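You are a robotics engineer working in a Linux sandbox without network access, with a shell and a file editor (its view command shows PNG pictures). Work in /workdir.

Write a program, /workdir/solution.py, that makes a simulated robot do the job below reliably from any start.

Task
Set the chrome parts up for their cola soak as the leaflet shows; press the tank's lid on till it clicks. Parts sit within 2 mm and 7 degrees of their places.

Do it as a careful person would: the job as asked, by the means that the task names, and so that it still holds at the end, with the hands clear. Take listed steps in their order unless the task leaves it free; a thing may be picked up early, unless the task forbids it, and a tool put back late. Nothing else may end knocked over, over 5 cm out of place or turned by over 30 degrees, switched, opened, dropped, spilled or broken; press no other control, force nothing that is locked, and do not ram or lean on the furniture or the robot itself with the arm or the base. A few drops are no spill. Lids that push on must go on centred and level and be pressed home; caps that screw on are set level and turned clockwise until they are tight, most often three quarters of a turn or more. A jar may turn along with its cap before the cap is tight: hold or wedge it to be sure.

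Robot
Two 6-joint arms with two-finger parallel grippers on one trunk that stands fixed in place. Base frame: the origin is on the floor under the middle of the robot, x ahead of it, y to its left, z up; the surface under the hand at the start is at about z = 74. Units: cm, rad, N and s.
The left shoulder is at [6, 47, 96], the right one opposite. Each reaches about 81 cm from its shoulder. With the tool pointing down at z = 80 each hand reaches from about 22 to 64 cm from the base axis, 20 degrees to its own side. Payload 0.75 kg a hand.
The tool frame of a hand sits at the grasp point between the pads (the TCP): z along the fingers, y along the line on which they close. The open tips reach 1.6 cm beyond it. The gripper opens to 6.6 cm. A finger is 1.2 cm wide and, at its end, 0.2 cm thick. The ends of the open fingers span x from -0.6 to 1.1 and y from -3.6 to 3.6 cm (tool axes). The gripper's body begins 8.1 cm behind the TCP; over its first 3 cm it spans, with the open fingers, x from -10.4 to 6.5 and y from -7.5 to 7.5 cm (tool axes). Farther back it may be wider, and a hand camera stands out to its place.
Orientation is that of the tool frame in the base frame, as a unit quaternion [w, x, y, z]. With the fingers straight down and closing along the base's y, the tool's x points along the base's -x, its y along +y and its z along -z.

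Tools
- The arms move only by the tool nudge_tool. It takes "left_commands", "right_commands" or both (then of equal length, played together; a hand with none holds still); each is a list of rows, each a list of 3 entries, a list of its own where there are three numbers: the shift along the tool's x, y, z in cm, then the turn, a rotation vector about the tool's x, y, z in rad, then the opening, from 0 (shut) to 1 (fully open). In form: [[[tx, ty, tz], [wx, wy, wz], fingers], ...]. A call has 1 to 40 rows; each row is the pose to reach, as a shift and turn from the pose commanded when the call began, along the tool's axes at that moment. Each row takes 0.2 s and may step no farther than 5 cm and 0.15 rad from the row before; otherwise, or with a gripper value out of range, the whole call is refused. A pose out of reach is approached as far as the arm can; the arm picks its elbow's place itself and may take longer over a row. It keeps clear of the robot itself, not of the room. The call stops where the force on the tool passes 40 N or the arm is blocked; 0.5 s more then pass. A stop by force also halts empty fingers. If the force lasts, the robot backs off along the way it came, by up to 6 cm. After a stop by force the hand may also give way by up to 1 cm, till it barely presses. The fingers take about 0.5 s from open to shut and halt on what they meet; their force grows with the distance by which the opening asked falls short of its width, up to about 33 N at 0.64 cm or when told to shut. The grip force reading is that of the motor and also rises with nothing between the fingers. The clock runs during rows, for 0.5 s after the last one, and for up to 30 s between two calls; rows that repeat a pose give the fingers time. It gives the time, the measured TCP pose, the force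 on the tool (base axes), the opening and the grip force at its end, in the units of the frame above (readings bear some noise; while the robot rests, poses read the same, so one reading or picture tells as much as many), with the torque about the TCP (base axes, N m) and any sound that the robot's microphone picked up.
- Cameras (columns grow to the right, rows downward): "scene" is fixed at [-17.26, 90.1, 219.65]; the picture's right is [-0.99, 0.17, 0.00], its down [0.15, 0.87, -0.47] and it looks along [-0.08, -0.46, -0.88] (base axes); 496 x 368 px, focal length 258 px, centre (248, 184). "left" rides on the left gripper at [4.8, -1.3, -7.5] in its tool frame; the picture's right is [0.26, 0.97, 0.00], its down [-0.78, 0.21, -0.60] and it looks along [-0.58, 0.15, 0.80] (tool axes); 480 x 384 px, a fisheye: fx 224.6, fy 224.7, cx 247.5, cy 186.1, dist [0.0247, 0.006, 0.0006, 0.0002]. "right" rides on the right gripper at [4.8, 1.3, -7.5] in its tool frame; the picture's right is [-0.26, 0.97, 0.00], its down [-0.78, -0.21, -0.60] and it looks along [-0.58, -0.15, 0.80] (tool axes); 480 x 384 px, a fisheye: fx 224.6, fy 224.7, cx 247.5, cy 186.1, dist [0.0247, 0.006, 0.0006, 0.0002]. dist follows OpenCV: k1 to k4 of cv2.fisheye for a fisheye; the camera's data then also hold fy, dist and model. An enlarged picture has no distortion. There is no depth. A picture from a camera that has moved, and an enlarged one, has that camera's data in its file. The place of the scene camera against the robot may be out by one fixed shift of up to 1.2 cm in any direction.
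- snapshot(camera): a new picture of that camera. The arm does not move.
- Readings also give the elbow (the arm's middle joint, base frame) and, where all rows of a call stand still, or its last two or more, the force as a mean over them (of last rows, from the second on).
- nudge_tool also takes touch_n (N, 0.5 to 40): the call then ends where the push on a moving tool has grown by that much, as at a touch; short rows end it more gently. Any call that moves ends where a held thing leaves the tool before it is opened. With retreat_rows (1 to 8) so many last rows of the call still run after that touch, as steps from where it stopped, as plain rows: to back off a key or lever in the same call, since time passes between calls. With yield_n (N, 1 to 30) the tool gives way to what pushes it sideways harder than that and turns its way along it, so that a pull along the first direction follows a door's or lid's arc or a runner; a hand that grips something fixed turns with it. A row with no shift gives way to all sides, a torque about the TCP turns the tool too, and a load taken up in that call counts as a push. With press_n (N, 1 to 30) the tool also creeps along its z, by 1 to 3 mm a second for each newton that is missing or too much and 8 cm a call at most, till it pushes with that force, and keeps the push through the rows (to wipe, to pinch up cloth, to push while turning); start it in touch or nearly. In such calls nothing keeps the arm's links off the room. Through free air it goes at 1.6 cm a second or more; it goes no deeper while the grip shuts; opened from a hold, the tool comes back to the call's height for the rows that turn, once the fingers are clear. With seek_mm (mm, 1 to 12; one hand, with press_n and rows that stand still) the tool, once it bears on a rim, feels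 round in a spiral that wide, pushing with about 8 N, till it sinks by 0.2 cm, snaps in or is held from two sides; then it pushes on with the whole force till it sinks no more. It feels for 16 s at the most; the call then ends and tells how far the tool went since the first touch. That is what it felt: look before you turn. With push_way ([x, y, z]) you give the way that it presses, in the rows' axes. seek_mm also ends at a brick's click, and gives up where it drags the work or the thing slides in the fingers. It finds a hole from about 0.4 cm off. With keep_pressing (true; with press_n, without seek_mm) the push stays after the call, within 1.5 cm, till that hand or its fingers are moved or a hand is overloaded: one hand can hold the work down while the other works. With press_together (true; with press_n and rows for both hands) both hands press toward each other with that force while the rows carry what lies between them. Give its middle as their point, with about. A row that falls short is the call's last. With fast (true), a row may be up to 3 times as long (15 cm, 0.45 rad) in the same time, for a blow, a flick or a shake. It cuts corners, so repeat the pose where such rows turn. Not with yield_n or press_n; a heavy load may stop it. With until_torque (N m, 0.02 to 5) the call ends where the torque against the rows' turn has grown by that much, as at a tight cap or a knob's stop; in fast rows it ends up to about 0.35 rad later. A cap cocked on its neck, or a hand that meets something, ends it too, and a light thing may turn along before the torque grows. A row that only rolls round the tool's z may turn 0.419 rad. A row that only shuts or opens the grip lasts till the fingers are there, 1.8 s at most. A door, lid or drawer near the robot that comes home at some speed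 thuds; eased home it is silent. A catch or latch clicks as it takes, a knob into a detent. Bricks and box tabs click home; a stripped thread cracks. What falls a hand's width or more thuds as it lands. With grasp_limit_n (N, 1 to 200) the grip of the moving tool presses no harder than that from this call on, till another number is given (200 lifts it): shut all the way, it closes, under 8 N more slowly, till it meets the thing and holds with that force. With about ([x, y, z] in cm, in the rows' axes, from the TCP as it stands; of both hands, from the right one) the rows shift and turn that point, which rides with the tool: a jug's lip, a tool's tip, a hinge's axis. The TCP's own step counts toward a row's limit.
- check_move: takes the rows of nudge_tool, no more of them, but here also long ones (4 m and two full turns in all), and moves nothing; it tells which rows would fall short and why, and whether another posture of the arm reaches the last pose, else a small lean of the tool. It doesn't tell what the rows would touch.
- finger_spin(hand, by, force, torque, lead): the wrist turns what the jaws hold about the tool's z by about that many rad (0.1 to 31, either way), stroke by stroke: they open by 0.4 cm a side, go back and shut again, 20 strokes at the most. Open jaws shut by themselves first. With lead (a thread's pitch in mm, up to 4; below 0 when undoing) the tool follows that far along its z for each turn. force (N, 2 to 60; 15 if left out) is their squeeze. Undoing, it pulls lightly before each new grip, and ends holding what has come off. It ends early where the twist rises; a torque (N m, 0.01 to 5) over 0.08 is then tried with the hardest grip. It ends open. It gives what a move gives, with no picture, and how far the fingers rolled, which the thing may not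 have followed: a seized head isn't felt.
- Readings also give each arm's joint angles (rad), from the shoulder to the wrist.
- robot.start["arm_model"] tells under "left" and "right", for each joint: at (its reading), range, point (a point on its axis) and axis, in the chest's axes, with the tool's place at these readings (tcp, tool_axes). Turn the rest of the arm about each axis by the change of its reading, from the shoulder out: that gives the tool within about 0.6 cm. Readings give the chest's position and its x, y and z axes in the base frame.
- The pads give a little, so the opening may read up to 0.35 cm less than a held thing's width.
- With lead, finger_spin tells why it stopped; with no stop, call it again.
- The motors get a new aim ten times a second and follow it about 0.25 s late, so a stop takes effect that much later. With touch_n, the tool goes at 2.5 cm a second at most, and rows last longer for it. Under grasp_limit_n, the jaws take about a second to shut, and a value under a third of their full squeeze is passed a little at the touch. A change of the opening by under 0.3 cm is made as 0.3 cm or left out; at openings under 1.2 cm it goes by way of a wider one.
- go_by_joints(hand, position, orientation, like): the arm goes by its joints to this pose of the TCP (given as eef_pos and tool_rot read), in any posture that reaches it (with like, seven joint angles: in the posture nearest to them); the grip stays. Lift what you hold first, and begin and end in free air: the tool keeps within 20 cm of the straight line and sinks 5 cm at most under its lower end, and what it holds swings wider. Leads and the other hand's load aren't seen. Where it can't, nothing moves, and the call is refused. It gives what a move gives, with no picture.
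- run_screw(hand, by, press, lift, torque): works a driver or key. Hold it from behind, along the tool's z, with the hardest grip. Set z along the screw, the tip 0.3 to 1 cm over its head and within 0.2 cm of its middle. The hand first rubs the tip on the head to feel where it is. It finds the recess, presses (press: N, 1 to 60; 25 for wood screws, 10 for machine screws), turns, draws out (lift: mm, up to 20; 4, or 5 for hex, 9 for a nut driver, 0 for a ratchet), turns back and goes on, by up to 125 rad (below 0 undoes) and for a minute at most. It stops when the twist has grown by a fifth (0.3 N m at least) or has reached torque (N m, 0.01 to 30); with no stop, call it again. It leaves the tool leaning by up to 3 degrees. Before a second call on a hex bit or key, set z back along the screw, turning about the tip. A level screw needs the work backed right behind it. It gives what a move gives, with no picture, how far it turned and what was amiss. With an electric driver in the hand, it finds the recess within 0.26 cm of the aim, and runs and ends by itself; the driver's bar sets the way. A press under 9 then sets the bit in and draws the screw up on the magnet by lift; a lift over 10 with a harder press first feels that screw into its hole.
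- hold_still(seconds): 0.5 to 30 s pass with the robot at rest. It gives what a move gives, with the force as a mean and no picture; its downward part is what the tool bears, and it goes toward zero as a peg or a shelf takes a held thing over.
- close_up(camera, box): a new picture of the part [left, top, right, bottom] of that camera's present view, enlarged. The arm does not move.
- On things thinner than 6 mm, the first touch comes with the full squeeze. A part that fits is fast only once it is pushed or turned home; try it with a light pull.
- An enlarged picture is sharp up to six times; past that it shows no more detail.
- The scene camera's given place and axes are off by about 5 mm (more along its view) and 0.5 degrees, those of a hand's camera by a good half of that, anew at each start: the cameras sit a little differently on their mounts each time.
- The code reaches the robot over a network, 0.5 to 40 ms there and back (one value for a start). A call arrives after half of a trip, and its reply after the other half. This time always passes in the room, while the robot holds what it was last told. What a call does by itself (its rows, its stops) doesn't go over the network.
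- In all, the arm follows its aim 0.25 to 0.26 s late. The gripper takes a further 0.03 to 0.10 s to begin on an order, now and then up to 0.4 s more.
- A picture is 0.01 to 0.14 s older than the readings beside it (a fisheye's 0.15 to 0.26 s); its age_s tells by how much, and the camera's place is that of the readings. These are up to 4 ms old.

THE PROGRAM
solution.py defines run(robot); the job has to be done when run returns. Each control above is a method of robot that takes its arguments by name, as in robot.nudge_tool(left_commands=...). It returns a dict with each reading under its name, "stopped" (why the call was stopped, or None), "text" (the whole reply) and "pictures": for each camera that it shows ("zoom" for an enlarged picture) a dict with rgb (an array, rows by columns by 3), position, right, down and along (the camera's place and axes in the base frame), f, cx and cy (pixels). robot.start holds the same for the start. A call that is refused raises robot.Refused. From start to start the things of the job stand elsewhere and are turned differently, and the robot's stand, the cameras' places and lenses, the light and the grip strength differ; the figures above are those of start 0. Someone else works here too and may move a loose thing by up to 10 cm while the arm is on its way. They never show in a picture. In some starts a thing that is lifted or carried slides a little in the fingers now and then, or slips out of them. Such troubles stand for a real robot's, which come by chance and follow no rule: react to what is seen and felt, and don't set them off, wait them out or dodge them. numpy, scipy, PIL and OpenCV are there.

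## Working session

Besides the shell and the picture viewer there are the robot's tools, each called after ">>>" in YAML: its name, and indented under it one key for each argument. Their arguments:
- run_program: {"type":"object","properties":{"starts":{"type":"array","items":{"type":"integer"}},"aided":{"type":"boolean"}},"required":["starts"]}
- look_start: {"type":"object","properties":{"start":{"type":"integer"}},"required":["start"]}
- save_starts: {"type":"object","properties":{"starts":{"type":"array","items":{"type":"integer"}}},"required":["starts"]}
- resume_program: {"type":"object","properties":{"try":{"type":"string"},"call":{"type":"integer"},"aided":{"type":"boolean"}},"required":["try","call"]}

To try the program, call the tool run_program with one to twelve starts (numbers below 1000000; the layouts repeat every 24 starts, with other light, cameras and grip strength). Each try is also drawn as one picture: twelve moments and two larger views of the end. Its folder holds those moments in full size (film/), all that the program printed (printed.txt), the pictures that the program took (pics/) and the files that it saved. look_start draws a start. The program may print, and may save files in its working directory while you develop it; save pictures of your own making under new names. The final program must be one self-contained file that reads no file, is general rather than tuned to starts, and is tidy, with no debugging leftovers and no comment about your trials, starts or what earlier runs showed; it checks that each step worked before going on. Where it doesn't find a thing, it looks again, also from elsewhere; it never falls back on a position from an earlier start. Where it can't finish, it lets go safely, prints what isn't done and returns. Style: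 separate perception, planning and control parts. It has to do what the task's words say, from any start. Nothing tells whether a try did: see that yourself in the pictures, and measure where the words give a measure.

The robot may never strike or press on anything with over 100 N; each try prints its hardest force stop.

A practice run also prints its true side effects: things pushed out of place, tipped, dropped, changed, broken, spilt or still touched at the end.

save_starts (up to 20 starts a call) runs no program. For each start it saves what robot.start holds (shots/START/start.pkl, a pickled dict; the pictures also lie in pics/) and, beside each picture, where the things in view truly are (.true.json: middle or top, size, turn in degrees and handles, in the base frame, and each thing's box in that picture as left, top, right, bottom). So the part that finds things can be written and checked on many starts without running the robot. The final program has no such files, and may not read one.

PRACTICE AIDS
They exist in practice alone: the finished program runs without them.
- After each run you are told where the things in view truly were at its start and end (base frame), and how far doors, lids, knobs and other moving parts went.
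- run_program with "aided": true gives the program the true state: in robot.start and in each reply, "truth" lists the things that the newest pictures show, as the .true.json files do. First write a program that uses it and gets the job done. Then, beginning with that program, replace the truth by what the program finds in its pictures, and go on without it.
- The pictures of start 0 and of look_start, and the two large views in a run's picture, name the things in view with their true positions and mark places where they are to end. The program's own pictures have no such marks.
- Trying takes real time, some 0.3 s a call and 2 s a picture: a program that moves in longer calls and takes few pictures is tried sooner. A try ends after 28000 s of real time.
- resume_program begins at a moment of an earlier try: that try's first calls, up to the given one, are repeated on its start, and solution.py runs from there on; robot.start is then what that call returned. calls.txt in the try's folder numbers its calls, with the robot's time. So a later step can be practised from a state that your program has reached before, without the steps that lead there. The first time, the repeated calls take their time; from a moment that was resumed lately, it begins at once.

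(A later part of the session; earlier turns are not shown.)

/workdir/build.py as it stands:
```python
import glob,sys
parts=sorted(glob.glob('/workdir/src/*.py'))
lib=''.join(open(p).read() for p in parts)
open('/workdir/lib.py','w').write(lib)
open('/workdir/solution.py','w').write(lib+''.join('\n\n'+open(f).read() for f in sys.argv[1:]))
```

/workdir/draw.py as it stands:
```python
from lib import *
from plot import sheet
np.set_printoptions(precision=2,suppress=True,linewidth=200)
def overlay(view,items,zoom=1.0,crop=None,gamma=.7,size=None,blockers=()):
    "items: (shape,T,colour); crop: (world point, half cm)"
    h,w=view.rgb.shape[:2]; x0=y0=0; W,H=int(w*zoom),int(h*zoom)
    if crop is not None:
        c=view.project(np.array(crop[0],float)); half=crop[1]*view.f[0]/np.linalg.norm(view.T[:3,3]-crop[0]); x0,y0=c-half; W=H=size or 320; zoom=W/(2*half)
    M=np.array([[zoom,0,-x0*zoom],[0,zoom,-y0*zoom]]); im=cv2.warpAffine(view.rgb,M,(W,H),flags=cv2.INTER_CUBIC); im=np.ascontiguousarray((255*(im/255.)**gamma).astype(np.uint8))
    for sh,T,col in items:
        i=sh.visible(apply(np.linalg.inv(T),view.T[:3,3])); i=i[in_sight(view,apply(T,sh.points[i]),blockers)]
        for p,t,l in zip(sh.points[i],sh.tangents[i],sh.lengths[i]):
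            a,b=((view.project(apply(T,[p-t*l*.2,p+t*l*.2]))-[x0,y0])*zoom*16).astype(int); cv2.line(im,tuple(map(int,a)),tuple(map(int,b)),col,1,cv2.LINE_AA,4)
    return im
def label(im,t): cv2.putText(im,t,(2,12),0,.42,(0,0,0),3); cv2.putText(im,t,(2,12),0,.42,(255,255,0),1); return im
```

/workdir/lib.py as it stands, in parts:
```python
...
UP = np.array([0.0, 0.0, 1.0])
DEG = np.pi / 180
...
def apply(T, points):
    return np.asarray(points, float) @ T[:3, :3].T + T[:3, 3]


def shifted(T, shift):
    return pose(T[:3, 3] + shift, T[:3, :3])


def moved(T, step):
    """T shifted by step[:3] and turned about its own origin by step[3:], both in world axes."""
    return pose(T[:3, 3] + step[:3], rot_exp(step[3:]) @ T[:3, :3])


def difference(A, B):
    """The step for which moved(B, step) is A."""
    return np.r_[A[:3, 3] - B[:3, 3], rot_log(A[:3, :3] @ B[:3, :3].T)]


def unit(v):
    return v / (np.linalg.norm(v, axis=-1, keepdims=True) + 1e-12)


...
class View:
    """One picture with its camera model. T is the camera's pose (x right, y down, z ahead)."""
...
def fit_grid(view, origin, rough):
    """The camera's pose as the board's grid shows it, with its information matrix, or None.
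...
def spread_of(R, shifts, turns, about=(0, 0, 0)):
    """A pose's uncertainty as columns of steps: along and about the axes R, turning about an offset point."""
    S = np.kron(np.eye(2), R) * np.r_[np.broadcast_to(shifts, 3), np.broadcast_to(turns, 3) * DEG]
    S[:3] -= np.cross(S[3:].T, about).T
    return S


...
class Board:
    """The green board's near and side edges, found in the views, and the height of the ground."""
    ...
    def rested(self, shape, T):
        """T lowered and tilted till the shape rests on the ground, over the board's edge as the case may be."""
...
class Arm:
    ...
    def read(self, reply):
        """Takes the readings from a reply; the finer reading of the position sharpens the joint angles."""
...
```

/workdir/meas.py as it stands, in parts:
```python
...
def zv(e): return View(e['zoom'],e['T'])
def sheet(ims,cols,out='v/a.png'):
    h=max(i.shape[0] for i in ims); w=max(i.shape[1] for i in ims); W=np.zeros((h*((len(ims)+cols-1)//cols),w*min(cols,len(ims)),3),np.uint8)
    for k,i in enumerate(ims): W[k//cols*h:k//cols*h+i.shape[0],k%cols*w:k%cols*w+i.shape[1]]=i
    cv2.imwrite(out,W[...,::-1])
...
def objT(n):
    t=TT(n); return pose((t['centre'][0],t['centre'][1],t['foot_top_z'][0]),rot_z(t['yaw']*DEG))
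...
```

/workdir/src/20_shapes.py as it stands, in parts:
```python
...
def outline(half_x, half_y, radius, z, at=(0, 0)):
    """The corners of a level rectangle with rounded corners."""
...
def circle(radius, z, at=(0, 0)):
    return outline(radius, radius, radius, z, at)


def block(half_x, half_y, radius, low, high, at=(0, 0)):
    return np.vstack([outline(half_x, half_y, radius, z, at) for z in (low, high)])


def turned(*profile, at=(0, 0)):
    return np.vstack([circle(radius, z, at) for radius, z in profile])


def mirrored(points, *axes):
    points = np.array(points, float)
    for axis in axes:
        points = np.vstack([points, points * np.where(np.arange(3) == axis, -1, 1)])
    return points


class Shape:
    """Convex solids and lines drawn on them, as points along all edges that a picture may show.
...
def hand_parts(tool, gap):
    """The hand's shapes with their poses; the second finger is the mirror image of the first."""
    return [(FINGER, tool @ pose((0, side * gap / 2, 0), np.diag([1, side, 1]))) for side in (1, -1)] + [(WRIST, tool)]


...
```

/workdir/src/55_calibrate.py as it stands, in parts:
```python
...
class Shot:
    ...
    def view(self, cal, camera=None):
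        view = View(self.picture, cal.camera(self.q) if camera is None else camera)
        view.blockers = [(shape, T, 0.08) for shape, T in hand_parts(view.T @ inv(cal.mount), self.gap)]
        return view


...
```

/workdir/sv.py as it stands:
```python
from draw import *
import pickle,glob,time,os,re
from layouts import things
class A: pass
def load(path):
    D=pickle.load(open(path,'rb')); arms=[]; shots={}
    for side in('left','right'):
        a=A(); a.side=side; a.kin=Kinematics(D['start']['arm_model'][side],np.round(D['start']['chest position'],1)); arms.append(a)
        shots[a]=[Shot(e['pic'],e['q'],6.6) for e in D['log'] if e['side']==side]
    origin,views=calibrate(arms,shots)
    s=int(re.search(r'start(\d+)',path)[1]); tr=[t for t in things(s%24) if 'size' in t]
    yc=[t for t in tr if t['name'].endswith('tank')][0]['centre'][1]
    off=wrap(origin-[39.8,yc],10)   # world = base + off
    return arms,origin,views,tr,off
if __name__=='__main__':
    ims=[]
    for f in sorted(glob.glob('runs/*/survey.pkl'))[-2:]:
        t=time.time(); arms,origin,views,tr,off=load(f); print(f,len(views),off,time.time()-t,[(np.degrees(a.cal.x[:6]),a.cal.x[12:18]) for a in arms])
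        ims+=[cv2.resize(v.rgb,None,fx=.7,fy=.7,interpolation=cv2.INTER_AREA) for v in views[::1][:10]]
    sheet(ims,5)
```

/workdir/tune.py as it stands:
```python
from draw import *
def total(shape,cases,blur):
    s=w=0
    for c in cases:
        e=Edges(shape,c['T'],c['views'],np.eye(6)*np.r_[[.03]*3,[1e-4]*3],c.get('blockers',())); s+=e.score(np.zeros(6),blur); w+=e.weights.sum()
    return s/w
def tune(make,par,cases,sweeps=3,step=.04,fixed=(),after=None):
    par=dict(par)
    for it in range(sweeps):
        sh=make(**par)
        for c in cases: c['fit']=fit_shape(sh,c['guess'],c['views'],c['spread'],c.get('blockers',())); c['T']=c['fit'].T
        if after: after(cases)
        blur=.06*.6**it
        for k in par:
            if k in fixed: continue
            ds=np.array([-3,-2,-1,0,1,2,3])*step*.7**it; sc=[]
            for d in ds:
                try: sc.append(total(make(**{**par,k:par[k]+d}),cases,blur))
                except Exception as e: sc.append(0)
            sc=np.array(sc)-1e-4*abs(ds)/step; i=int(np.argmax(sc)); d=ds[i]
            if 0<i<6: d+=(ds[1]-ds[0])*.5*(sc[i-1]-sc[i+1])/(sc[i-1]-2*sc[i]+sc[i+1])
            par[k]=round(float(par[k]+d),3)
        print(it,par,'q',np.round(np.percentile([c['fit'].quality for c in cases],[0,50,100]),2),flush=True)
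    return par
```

View /workdir/v/a.png

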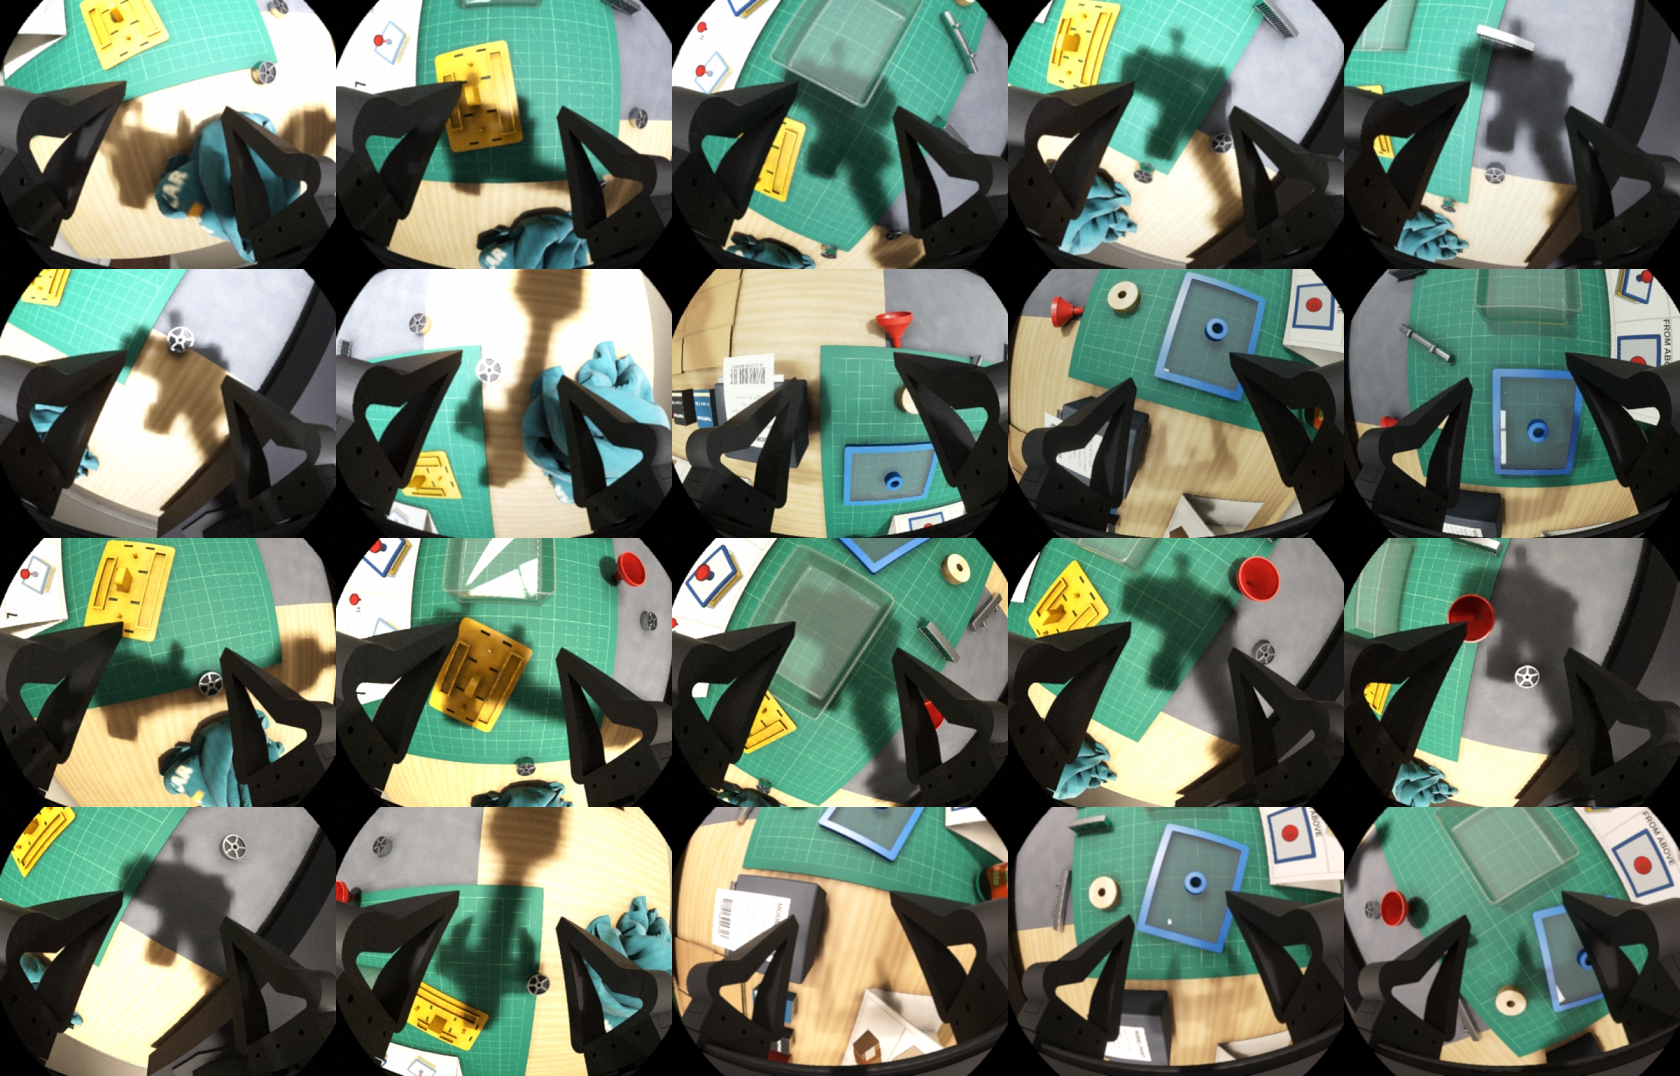

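```bash
cd /workdir; sed -i 's/self.gap)\]$/self.gap)[:2]]/' src/55_calibrate.py; python3 build.py; rm v/a.png; python3 d1.py
```

```text
runs/015_start5/survey.pkl 37.62638250743219 -40.019693438216855 31.980306561783145
t 1.5690829753875732
tank 1 0.3s 0.44 tank 0.1 | 0.29 tank 2.3 | 0.29 tank 2.8 | 0.27 tank 2.1
rack 1 4.3s 0.33 rack 0.1 | 0.10 stand 7.2 | 0.10 stand 5.5 | 0.10 stand 6.3
lid 1 1.0s 0.38 lid 0.1 | 0.19 lid 3.8 | 0.16 lid 2.9 | 0.16 lid 2.9
stand 1 0.0s 0.57 stand 0.1 | 0.15 rim 1.0 | 0.13 funnel 1.2 | 0.11 rim 0.9
funnel 1 0.1s 0.10 rack 2.0 | 0.09 rack 3.4 | 0.09 rack 4.3 | 0.09 board 7.3
funnel 0 4.0s 0.25 funnel 0.1 | 0.15 stand 1.4 | 0.13 rack 1.7 | 0.13 rack 2.6
rim 1 0.0s 0.34 rim 0.1 | 0.31 lid 0.1 | 0.31 rim 0.1 | 0.19 stand 0.9
grille 1 0.2s 0.30 grille 0.1 | 0.25 board 6.7 | 0.24 board 5.7 | 0.24 board 7.7
grille 0 0.2s 0.28 lid 7.0 | 0.28 rack 5.5 | 0.27 lid 7.6 | 0.27 lid 7.0
bumper 1 1.2s 0.25 bumper 0.0 | 0.20 lid 8.0 | 0.20 lid 8.0 | 0.18 label 9.0
bumper 0 2.5s 0.22 rack 4.2 | 0.21 lid 7.6 | 0.21 lid 7.5 | 0.19 rack 4.2
runs/015_start9/survey.pkl 37.617539340200544 -29.805428910651024 42.194571089348976
t 1.4056379795074463
tank 1 0.3s 0.39 tank 0.1 | 0.26 tank 1.9 | 0.23 tank 1.6 | 0.22 tank 4.1
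rack 1 4.2s 0.41 rack 0.2 | 0.12 rack 1.9 | 0.12 rack 5.3 | 0.12 rack 7.2
lid 1 1.0s 0.39 lid 0.1 | 0.18 lid 2.8 | 0.18 lid 2.7 | 0.17 lid 2.9
stand 1 0.0s 0.53 stand 0.1 | 0.16 rim 0.8 | 0.15 rim 1.1 | 0.13 rim 1.0
funnel 1 0.1s 0.53 funnel 0.1 | 0.13 rack 5.1 | 0.09 rim 7.3 | 0.09 rim 1.5
funnel 0 4.2s 0.18 rack 2.2 | 0.16 rack 2.2 | 0.15 rack 1.6 | 0.15 rack 1.1
rim 1 0.0s 0.43 rim 0.2 | 0.43 rim 0.2 | 0.27 lid 0.2 | 0.18 stand 0.9
grille 1 0.2s 0.45 grille 0.1 | 0.31 lid 7.0 | 0.29 grille 2.6 | 0.27 lid 7.7
grille 0 0.2s 0.30 rack 5.9 | 0.28 lid 7.0 | 0.28 rack 5.4 | 0.27 rack 1.6
bumper 1 1.2s 0.22 rim 5.4 | 0.20 rim 3.9 | 0.20 rim 2.7 | 0.19 lid 6.7
bumper 0 2.5s 0.25 rack 4.0 | 0.25 rack 3.9 | 0.23 rack 3.4 | 0.19 bumper 0.2
```

View /workdir/v/a.png

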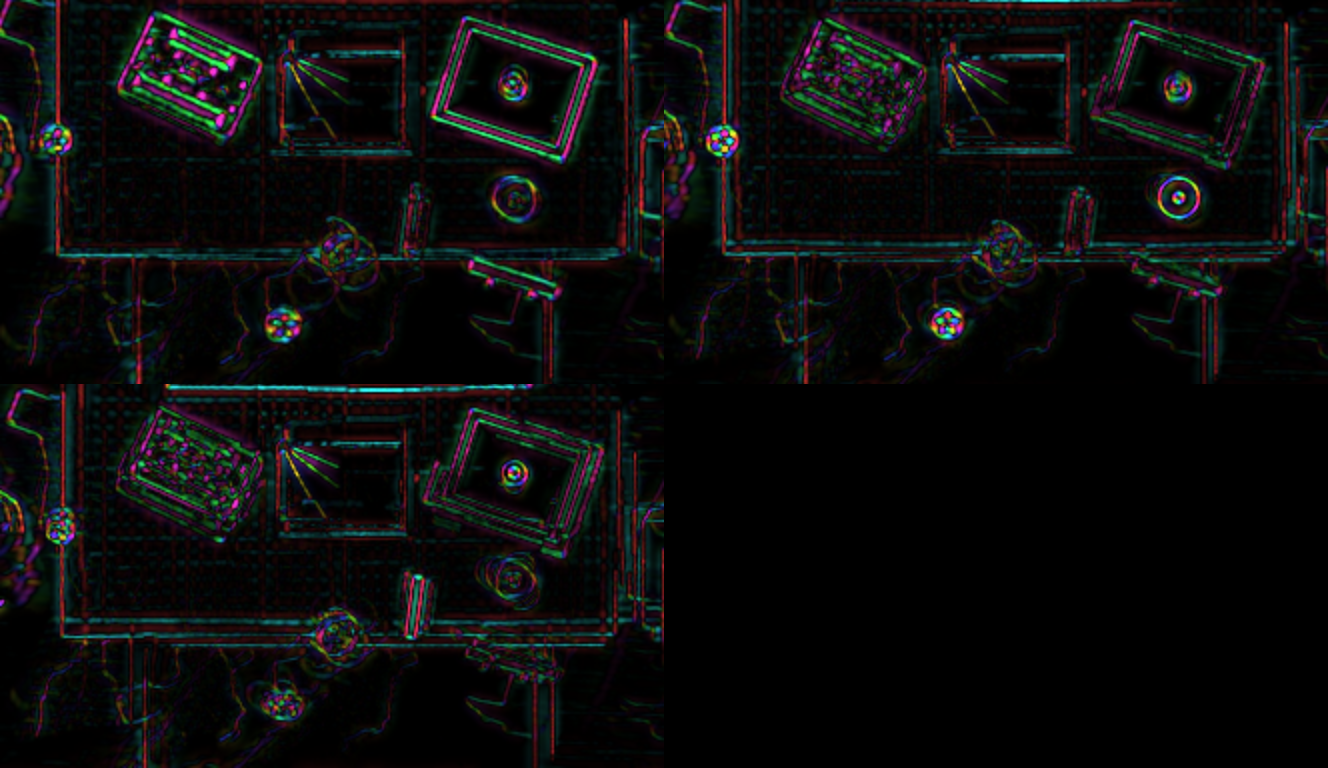

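```bash
cd /workdir; cat > f3.py <<'E'
from tune import *
import meas,sys
from meas import log,objT
def views(ids):
    out=[]
    for i in ids:
        e=log[i]; v=View(e['zoom'],e['T']); v.blockers=[(s,T,.25) for s,T in hand_parts(e['tool'],6.6)[:2]]; out.append(v)
    return out
def rack(pt,hx,hy,hr,H,hw,ht,gy,gx,gw,gxo,gwo,by,bx,bw,bxo,bwo,sz,px,pr,pz,pc,dx0,dx1,dy,dl,dw):
    return Shape([block(hx,hy,hr,0,pt),block(hw,ht,min(ht,.5),pt,H),block(gxo,gwo,0,pt,sz,(0,gy)),block(bxo,bwo,0,pt,sz,(0,-by))]+[turned((pr,pt),(pr,pz-.15),(pc,pz),at=(x,0)) for x in(-px,px)],
      [(outline(gx,gw,0,sz,(0,gy)),UP),(outline(bx,bw,0,sz,(0,-by)),UP)]+[(outline(dw,dl,0,pt,(x,y)),UP) for x in(-dx1,-dx0,dx0,dx1) for y in(-dy,dy)])
def rim(r,h,ri,zi,rh,zh): return Shape([turned((r,0),(r,h))],[(circle(ri,h+zi),UP),(circle(rh,h+zh),UP)])
def grille(a,b,h): return Shape([block(a,b,0,0,h)])
def bumper(a,b,h,c,e,ox,ol,ow,oz): return Shape([mirrored([(a-e,b-c,0),(a,b,c),(a,b,h-c),(a-e,b-c,h)],0,1)]+[block(ol,ow,.2,1.,oz,(x,0)) for x in(-ox,ox)])
def lid(a,b,r,h,wa,wb,n,H,hr): return Shape([block(a,b,r,0,h),turned((n,h),(n,H))],[(outline(wa,wb,0,h),UP),(circle(hr,H),UP)],spacing=.4)
def funnel(R,H,zb,rc,zc,zc0,rs,rt,ri,R2): return Shape([turned((rc,zc),(R2,zb),(R,H)),turned((rc,zc0),(rc,zc)),turned((rt,0),(rs,zc0))],[(circle(ri,H),UP)])
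def tank(a,b,r,h,w,ri): return Shape([],[(outline(a,b,r,h),None),(outline(a-w,b-w,ri,h),None)],spacing=.4,contrast=.06)
J=dict(rack=(rack,dict(pt=.33,hx=7.5,hy=5.5,hr=.8,H=4.6,hw=1.2,ht=.5,gy=3.6,gx=3.9,gw=.7,gxo=4.2,gwo=1.,by=3.6,bx=5.7,bw=.8,bxo=6.,bwo=1.1,sz=1.,px=4.7,pr=.3,pz=1.8,pc=.2,dx0=2.4,dx1=6.6,dy=1.7,dl=.7,dw=.2),range(3,9)),
rim=(rim,dict(r=1.8,h=1.8,ri=1.6,zi=0,rh=.34,zh=0),range(9,16)),grille=(grille,dict(a=3.8,b=.6,h=3.),range(16,22)),
bumper=(bumper,dict(a=5.6,b=.7,h=2.,c=.3,e=.3,ox=2.8,ol=.4,ow=.7,oz=2.7),range(28,33)),lid=(lid,dict(a=8.55,b=6.55,r=.5,h=1.15,wa=7.4,wb=5.4,n=1.5,H=2.8,hr=.75),range(39,45)),
funnel=(funnel,dict(R=2.7,H=5.1,zb=3.85,rc=.95,zc=2.,zc0=1.7,rs=.55,rt=.5,ri=2.55,R2=2.7),range(33,39)),tank=(tank,dict(a=8.2,b=6.2,r=1.,h=6.2,w=.3,ri=.7),[22,23,24,25,26,45,46,47,48]))
for n in sys.argv[1:]:
    make,par,ids=J[n]; ids=[i for i in ids if 'zoom' in log[i]]; G=objT(n)
    sp=spread_of(np.eye(3),[.1,.1,.01],[.05,.05,1.5])
    if n=='bumper': G=shifted(G,[0,0,.5]); G=moved(G,np.r_[0,0,0,0,-5*DEG,0]); sp=spread_of(np.eye(3),.2,3)
    cases=[dict(views=views(ids),guess=G,spread=sp)]
    print(n); par=tune(make,par,cases,3,.03); T=cases[0]['T']; print(difference(T,G)*np.r_[1,1,1,57,57,57]); sh=make(**par)
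    half=np.ptp(sh.corners,axis=0).max()*.62
    sheet([overlay(v,[(sh,T,(255,0,0))],crop=(apply(T,sh.middle),half),size=500) for v in cases[0]['views'][:6]],3,f'v/{n}.png')
E
python3 f3.py rack rim grille bumper lid funnel tank | grep -v '^[01] '
```

```text
rack
2 {'pt': 0.362, 'hx': 7.514, 'hy': 5.506, 'hr': 0.732, 'H': 4.532, 'hw': 1.231, 'ht': 0.503, 'gy': 3.614, 'gx': 3.877, 'gw': 0.675, 'gxo': 4.143, 'gwo': 0.946, 'by': 3.606, 'bx': 5.681, 'bw': 0.787, 'bxo': 5.941, 'bwo': 1.03, 'sz': 1.015, 'px': 4.704, 'pr': 0.294, 'pz': 1.755, 'pc': 0.19, 'dx0': 2.404, 'dx1': 6.605, 'dy': 1.692, 'dl': 0.694, 'dw': 0.198} q [0.72 0.72 0.72]
[ 0.02  0.03  0.04 -0.   -0.04 -0.05]
rim
2 {'r': 1.81, 'h': 1.793, 'ri': 1.618, 'zi': 0.005, 'rh': 0.33, 'zh': 0.009} q [0.72 0.72 0.72]
[ 0.02  0.02  0.01 -0.   -0.    0.02]
grille
2 {'a': 3.774, 'b': 0.584, 'h': 2.881} q [0.58 0.58 0.58]
[ 0.02  0.03  0.01  0.    0.   -0.01]
bumper
2 {'a': 5.629, 'b': 0.697, 'h': 2.0, 'c': 0.304, 'e': 0.103, 'ox': 2.687, 'ol': 0.378, 'ow': 0.681, 'oz': 2.584} q [0.33 0.33 0.33]
[ 0.13 -0.01 -0.14 -1.12  0.11 -0.7 ]
lid
2 {'a': 8.55, 'b': 6.549, 'r': 0.449, 'h': 1.119, 'wa': 7.421, 'wb': 5.421, 'n': 1.505, 'H': 2.773, 'hr': 0.787} q [0.75 0.75 0.75]
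[ 0.02  0.02 -0.03  0.02 -0.05 -0.44]
funnel
2 {'R': 2.719, 'H': 5.094, 'zb': 4.023, 'rc': 0.972, 'zc': 2.133, 'zc0': 1.675, 'rs': 0.697, 'rt': 0.49, 'ri': 2.541, 'R2': 2.627} q [0.66 0.66 0.66]
[ 0.06  0.01  0.    0.   -0.    0.18]
tank
2 {'a': 8.174, 'b': 6.18, 'r': 0.803, 'h': 6.16, 'w': 0.326, 'ri': 0.552} q [0.49 0.49 0.49]
[ 0.    0.03 -0.01 -0.02 -0.04  0.  ]
```

View /workdir/v/rack.png

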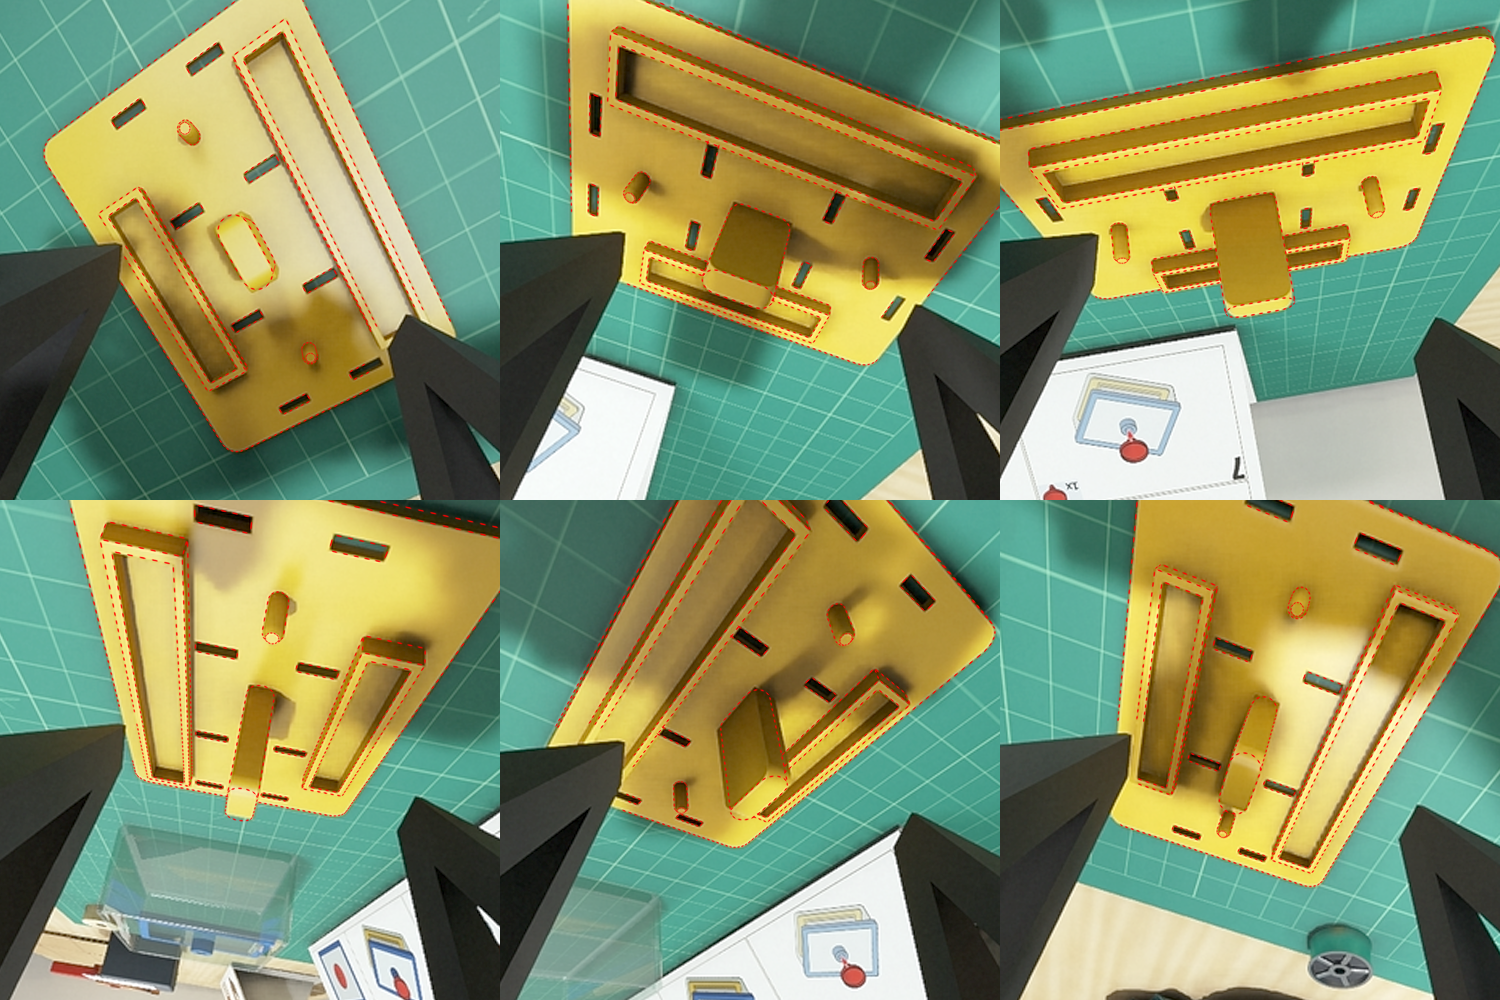

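View /workdir/v/bumper.png

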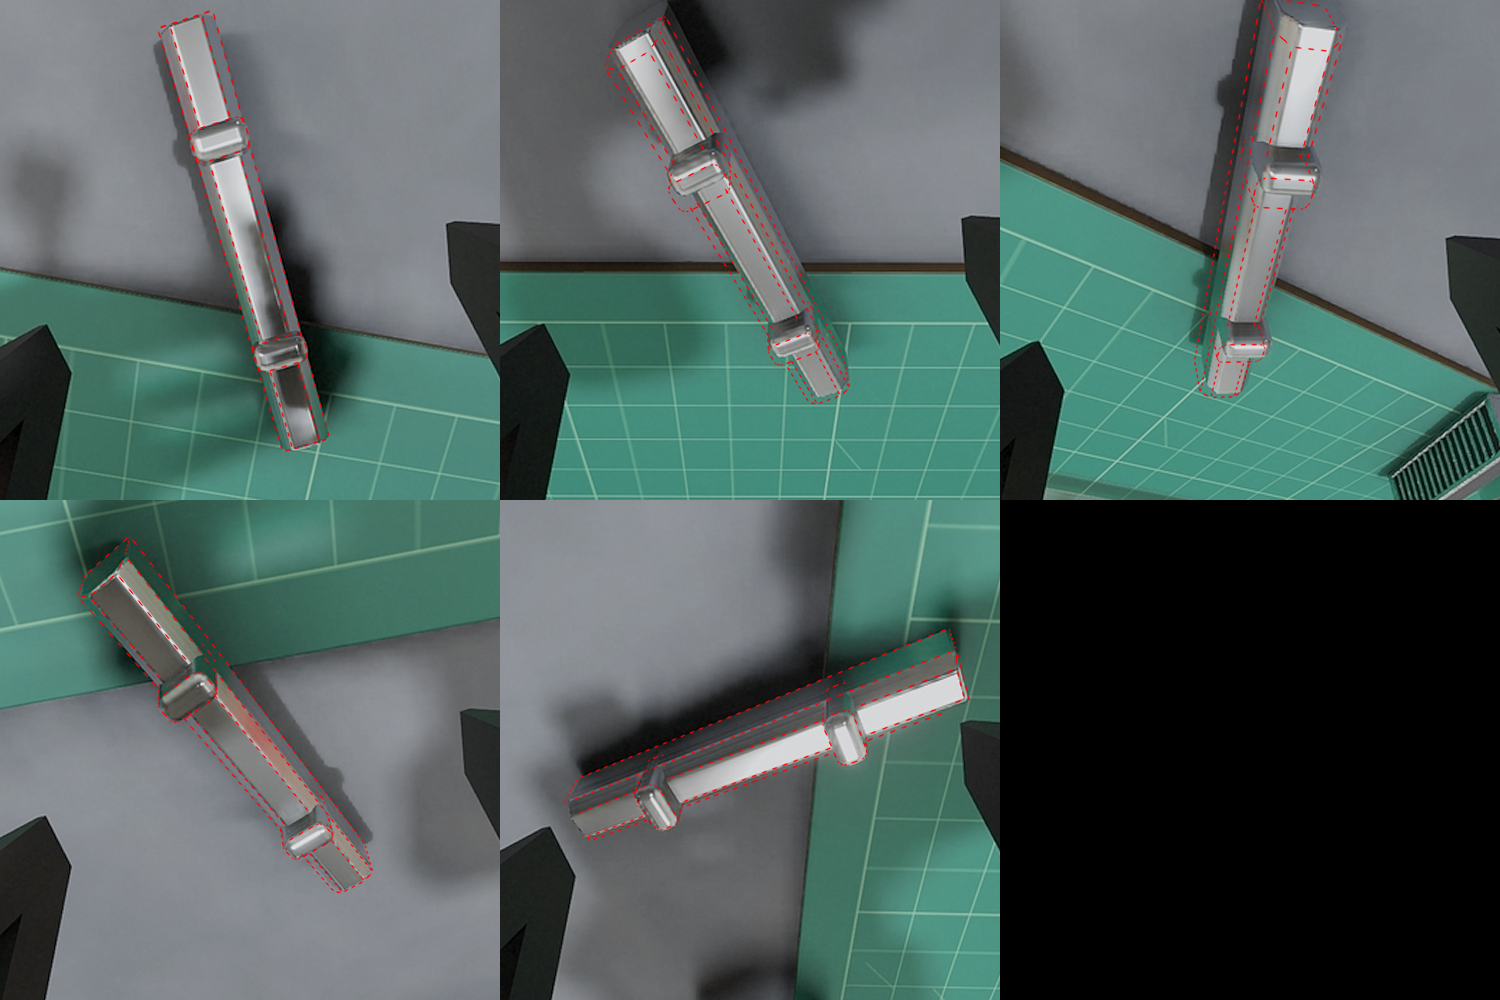

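```bash
cd /workdir; python3 - <<'E'
s=open('f3.py').read()
s=s.replace("def bumper(a,b,h,c,e,ox,ol,ow,oz): return Shape([mirrored([(a-e,b-c,0),(a,b,c),(a,b,h-c),(a-e,b-c,h)],0,1)]+[block(ol,ow,.2,1.,oz,(x,0)) for x in(-ox,ox)])",
"def bumper(a,b,h,zs,tw,ox,ol,ow,oz,c): return Shape([mirrored([(a,b,0),(a,b,zs),(a,tw,h)],0,1)]+[mirrored([(ol,ow-c,1),(ol-c,ow,1),(ol,ow-c,oz-c),(ol-c,ow,oz-c),(ol-c,ow-c,oz)],0,1)+[x,0,0] for x in(-ox,ox)])")
s=s.replace("dict(a=5.6,b=.7,h=2.,c=.3,e=.3,ox=2.8,ol=.4,ow=.7,oz=2.7)","dict(a=5.6,b=.7,h=1.9,zs=1.2,tw=.38,ox=2.8,ol=.42,ow=.7,oz=2.7,c=.2)")
s=s.replace("G=shifted(G,[0,0,.5]); G=moved(G,np.r_[0,0,0,0,-5*DEG,0]); sp=spread_of(np.eye(3),.2,3)","B=Board.__new__(Board); B.near,B.left,B.right=37.8,37,-35; G=B.rested(make(**par),G); print(G); sp=spread_of(np.eye(3),[.15,.15,.03],[1.5,1,1.5])")
s=s.replace("par=tune(make,par,cases,3,.03)","par=tune(make,par,cases,3,.03) if n!='bumper' else tune(make,tune(make,par,cases,2,.07),cases,3,.04)")
open('f3.py','w').write(s)
E
python3 f3.py bumper; python3 - <<'E'
import cv2,numpy as np
a=[cv2.imread(f'/workdir/v/{n}.png') for n in('grille','funnel','rim')]
cv2.imwrite('/workdir/v/a.png',np.vstack([cv2.resize(np.hstack([x[:500,500:],x[500:,:1000]]),None,fx=.8,fy=.8,interpolation=cv2.INTER_AREA) for x in a]))
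E
```

```text
[[-0.89  0.45 -0.09 35.9 ]
 [-0.45 -0.89  0.01 -2.2 ]
 [-0.07  0.05  1.   74.44]
 [ 0.    0.    0.    1.  ]]
bumper
0 {'a': 5.583, 'b': 0.49, 'h': 1.94, 'zs': 0.99, 'tw': 0.387, 'ox': 2.717, 'ol': 0.377, 'ow': 0.686, 'oz': 2.605, 'c': 0.209} q [0.31 0.31 0.31]
1 {'a': 5.565, 'b': 0.46, 'h': 1.963, 'zs': 0.874, 'tw': 0.387, 'ox': 2.713, 'ol': 0.38, 'ow': 0.69, 'oz': 2.622, 'c': 0.207} q [0.33 0.33 0.33]
0 {'a': 5.56, 'b': 0.461, 'h': 1.95, 'zs': 0.994, 'tw': 0.388, 'ox': 2.713, 'ol': 0.376, 'ow': 0.7, 'oz': 2.62, 'c': 0.211} q [0.35 0.35 0.35]
1 {'a': 5.557, 'b': 0.46, 'h': 1.96, 'zs': 0.998, 'tw': 0.388, 'ox': 2.714, 'ol': 0.379, 'ow': 0.7, 'oz': 2.618, 'c': 0.208} q [0.35 0.35 0.35]
2 {'a': 5.572, 'b': 0.459, 'h': 1.964, 'zs': 1.029, 'tw': 0.387, 'ox': 2.713, 'ol': 0.38, 'ow': 0.702, 'oz': 2.624, 'c': 0.209} q [0.35 0.35 0.35]
[ 0.1   0.12  0.02  2.97  0.76 -0.26]
```

View /workdir/v/bumper.png

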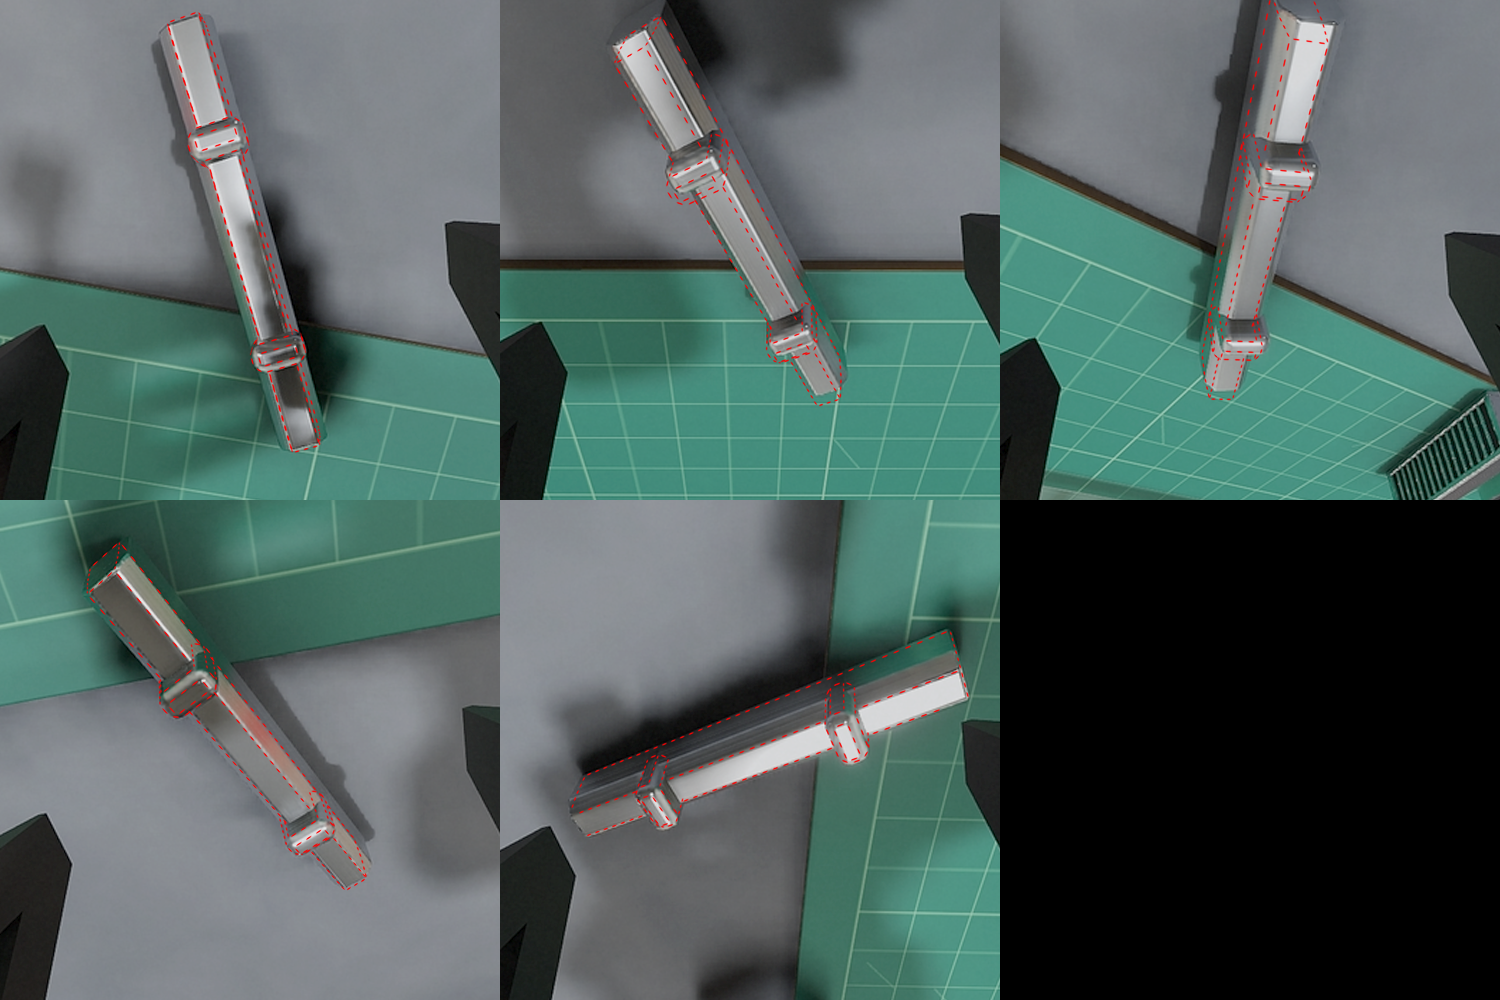

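View /workdir/v/a.png

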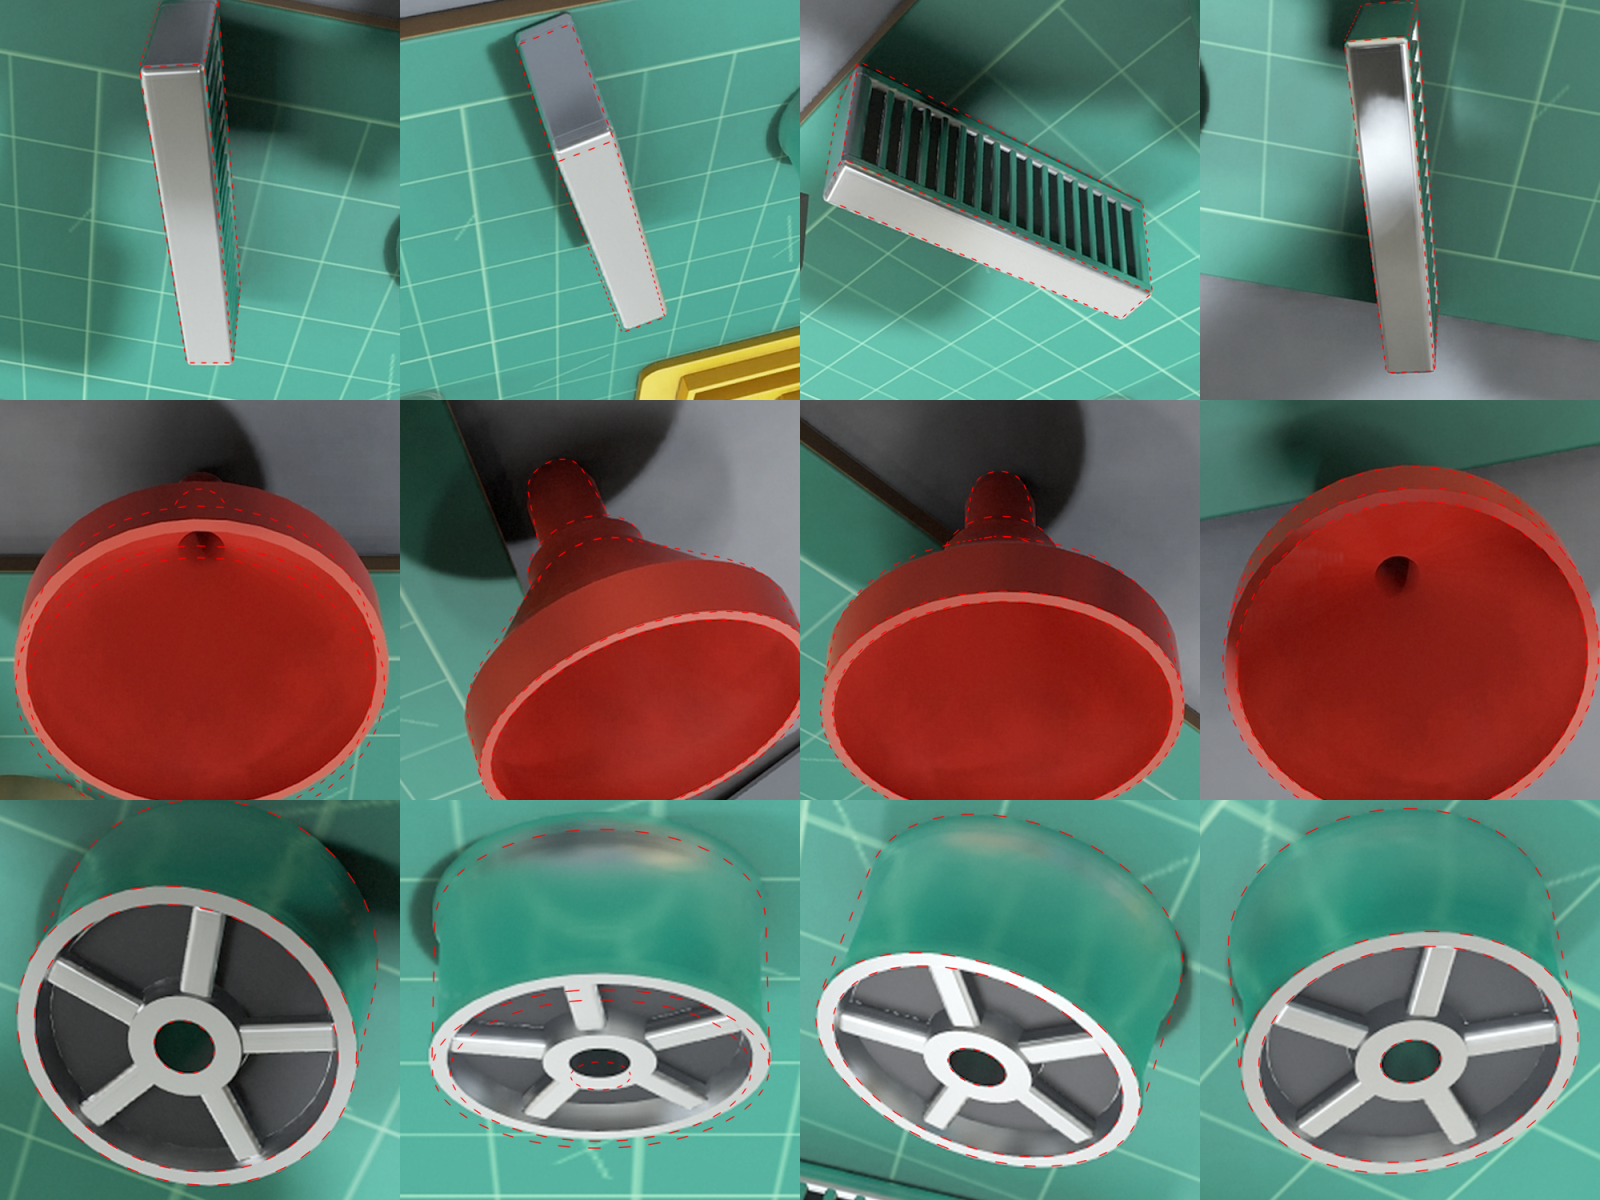

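```bash
cd /workdir; python3 - <<'E'
from meas import *
for i,e in enumerate(log):
    if 'zoom' not in e or i<9 or i>38: continue
    v=View(e['wide'],e['T']); g=fit_grid(v,(39.8,1),False); g2=fit_grid(zv(e),(39.8,1),False)
    f=lambda g: '-' if g is None else str(difference(g[0],e['T'])*np.r_[1,1,1,57,57,57])
    z=e['zoom']; w=e['wide']
    print(i,e['tag'],bool(e['grid']),f(g),f(g2),np.round(np.array(z['position'])-w['position'],2),round(np.degrees(np.arccos(min(1,np.dot(unit(np.array(z['along'])),unit(np.array(w['along'])))))),2),round(z['f']))
E
```

```text
9 rim 180 85 True [ 0.   -0.    0.    0.    0.01  0.  ] [-0.19  0.63 -0.03 -1.85 -0.54 -0.14] [0. 0. 0.] 0.0 1395
10 rim 180 55 True [ 0.01  0.    0.   -0.    0.02 -0.  ] [ 0.07  0.    0.05 -0.02  0.26  0.02] [0. 0. 0.] 0.01 1380
11 rim 180 30 True [-0.07  0.07 -0.19 -0.1  -0.56 -0.14] [ 0.39  0.02  0.13 -0.13  0.43  0.06] [0. 0. 0.] 0.0 1743
12 rim 90 35 True [-0.01  0.   -0.   -0.01 -0.02  0.  ] - [0. 0. 0.] 0.0 1716
13 rim 135 45 True [ 0.    0.    0.   -0.01  0.01 -0.  ] [ 0.08  0.04 -0.01 -0.1   0.19 -0.14] [0. 0. 0.] 0.0 1719
14 rim 0 65 True [-0.    0.    0.   -0.   -0.01  0.  ] [-0.14  0.22  0.06 -0.59 -0.45  0.27] [0. 0. 0.] 0.0 1398
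15 rim -90 60 True [ 0. -0.  0. -0.  0.  0.] [-0.06  0.08 -0.04 -0.13 -0.22 -0.  ] [0. 0. 0.] 0.0 1414
16 grille 180 85 True [ 0.   -0.    0.    0.    0.01  0.  ] [-0.14  0.15 -0.07 -0.45 -0.41 -0.09] [0. 0. 0.] 0.0 704
17 grille 180 55 True [-0.  0.  0. -0.  0. -0.] [ 0.04 -0.04 -0.02  0.05  0.09  0.06] [0. 0. 0.] 0.0 711
18 grille 194 35 True [-0.06  0.06 -0.22 -0.08 -0.56 -0.09] [ 0.48  0.03  0.27  0.06  0.84 -0.14] [0. 0. 0.] 0.0 909
19 grille 135 45 True [ 0.    0.    0.   -0.    0.01 -0.  ] [ 0.02 -0.    0.03  0.04  0.12 -0.08] [0. 0. 0.] 0.0 706
20 grille 0 65 True [-0.    0.    0.   -0.   -0.01 -0.  ] [-0.08  0.12 -0.03 -0.33 -0.18  0.14] [0. 0. 0.] 0.0 714
21 grille -90 60 True [ 0.01 -0.    0.    0.    0.04  0.  ] [-0.05 -0.02 -0.13  0.19 -0.21  0.  ] [0. 0. 0.] 0.0 715
22 tank 180 85 True [-0.  0. -0. -0. -0.  0.] [ 0.07 -0.01 -0.02  0.01  0.14 -0.01] [0. 0. 0.] 0.01 283
23 tank 180 55 True [ 0.   -0.    0.    0.    0.01  0.  ] [ 0.04 -0.01  0.02 -0.03  0.1   0.  ] [0. 0. 0.] 0.0 291
24 tank 180 30 True [ 0.   -0.    0.    0.    0.01  0.  ] [ 0.07 -0.02  0.02  0.01  0.21  0.07] [0. 0. 0.] 0.0 298
25 tank 90 35 True [-0. -0.  0.  0. -0.  0.] [-0.01 -0.01 -0.01  0.01  0.01  0.03] [0.   0.   0.01] 0.01 312
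26 tank 135 45 True [ 0.01 -0.    0.    0.01  0.01 -0.  ] [-0.   -0.05  0.01  0.11  0.01  0.06] [0. 0. 0.] 0.0 303
28 bumper 180 85 True [-0.    0.   -0.   -0.   -0.01 -0.  ] [ 0.21 -0.05  0.08  0.06  0.66  0.03] [0. 0. 0.] 0.01 445
29 bumper 180 55 True [-0.06  0.02 -0.12 -0.03 -0.32 -0.02] [ 0.47 -0.04  0.15  0.05  0.57  0.01] [0. 0. 0.] 0.01 475
30 bumper -135 45 True [-0.07  0.04 -0.14 -0.03 -0.43 -0.08] [ 0.57 -0.07  0.08  0.44  0.91 -0.05] [0. 0. 0.] 0.0 455
31 bumper 0 65 True [ 0.01 -0.    0.    0.    0.02  0.  ] [-0.21  0.07 -0.02 -0.19 -0.65  0.06] [0. 0. 0.] 0.01 474
32 bumper 90 60 True [ 0.01  0.    0.    0.    0.03 -0.  ] [ 0.05  0.01 -0.08 -0.05  0.07 -0.09] [0. 0. 0.] 0.0 463
33 funnel 180 85 True [ 0.02  0.01  0.01 -0.01  0.05 -0.  ] [-1.83 -0.28 -0.78  0.28 -5.29  1.32] [0. 0. 0.] 0.0 995
34 funnel 180 55 True [-0.21  0.16 -0.34 -0.32 -1.02 -0.2 ] [-0.04  0.55 -0.39 -1.23 -1.23 -0.65] [0. 0. 0.] 0.0 996
35 funnel -90 35 True [ 0.03 -0.01  0.01  0.02  0.08  0.02] [ 0.01 -0.73  1.86 -2.26  0.45  0.26] [0. 0. 0.] 0.0 1192
36 funnel -135 45 True [ 0.02  0.01  0.03 -0.02  0.09 -0.01] [-0.39  0.25  0.46 -1.07  0.07 -0.53] [0. 0. 0.] 0.0 985
37 funnel 0 65 True [-0.03 -0.   -0.    0.   -0.08 -0.  ] [ 3.71 -0.33 -1.35  0.97 12.03 -0.35] [0. 0. 0.] 0.0 995
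38 funnel 90 60 True [ 0.   -0.01  0.    0.02  0.    0.01] [ 0.51 -0.78  1.56  3.75  2.13  0.06] [0. 0. 0.] 0.0 1001
```

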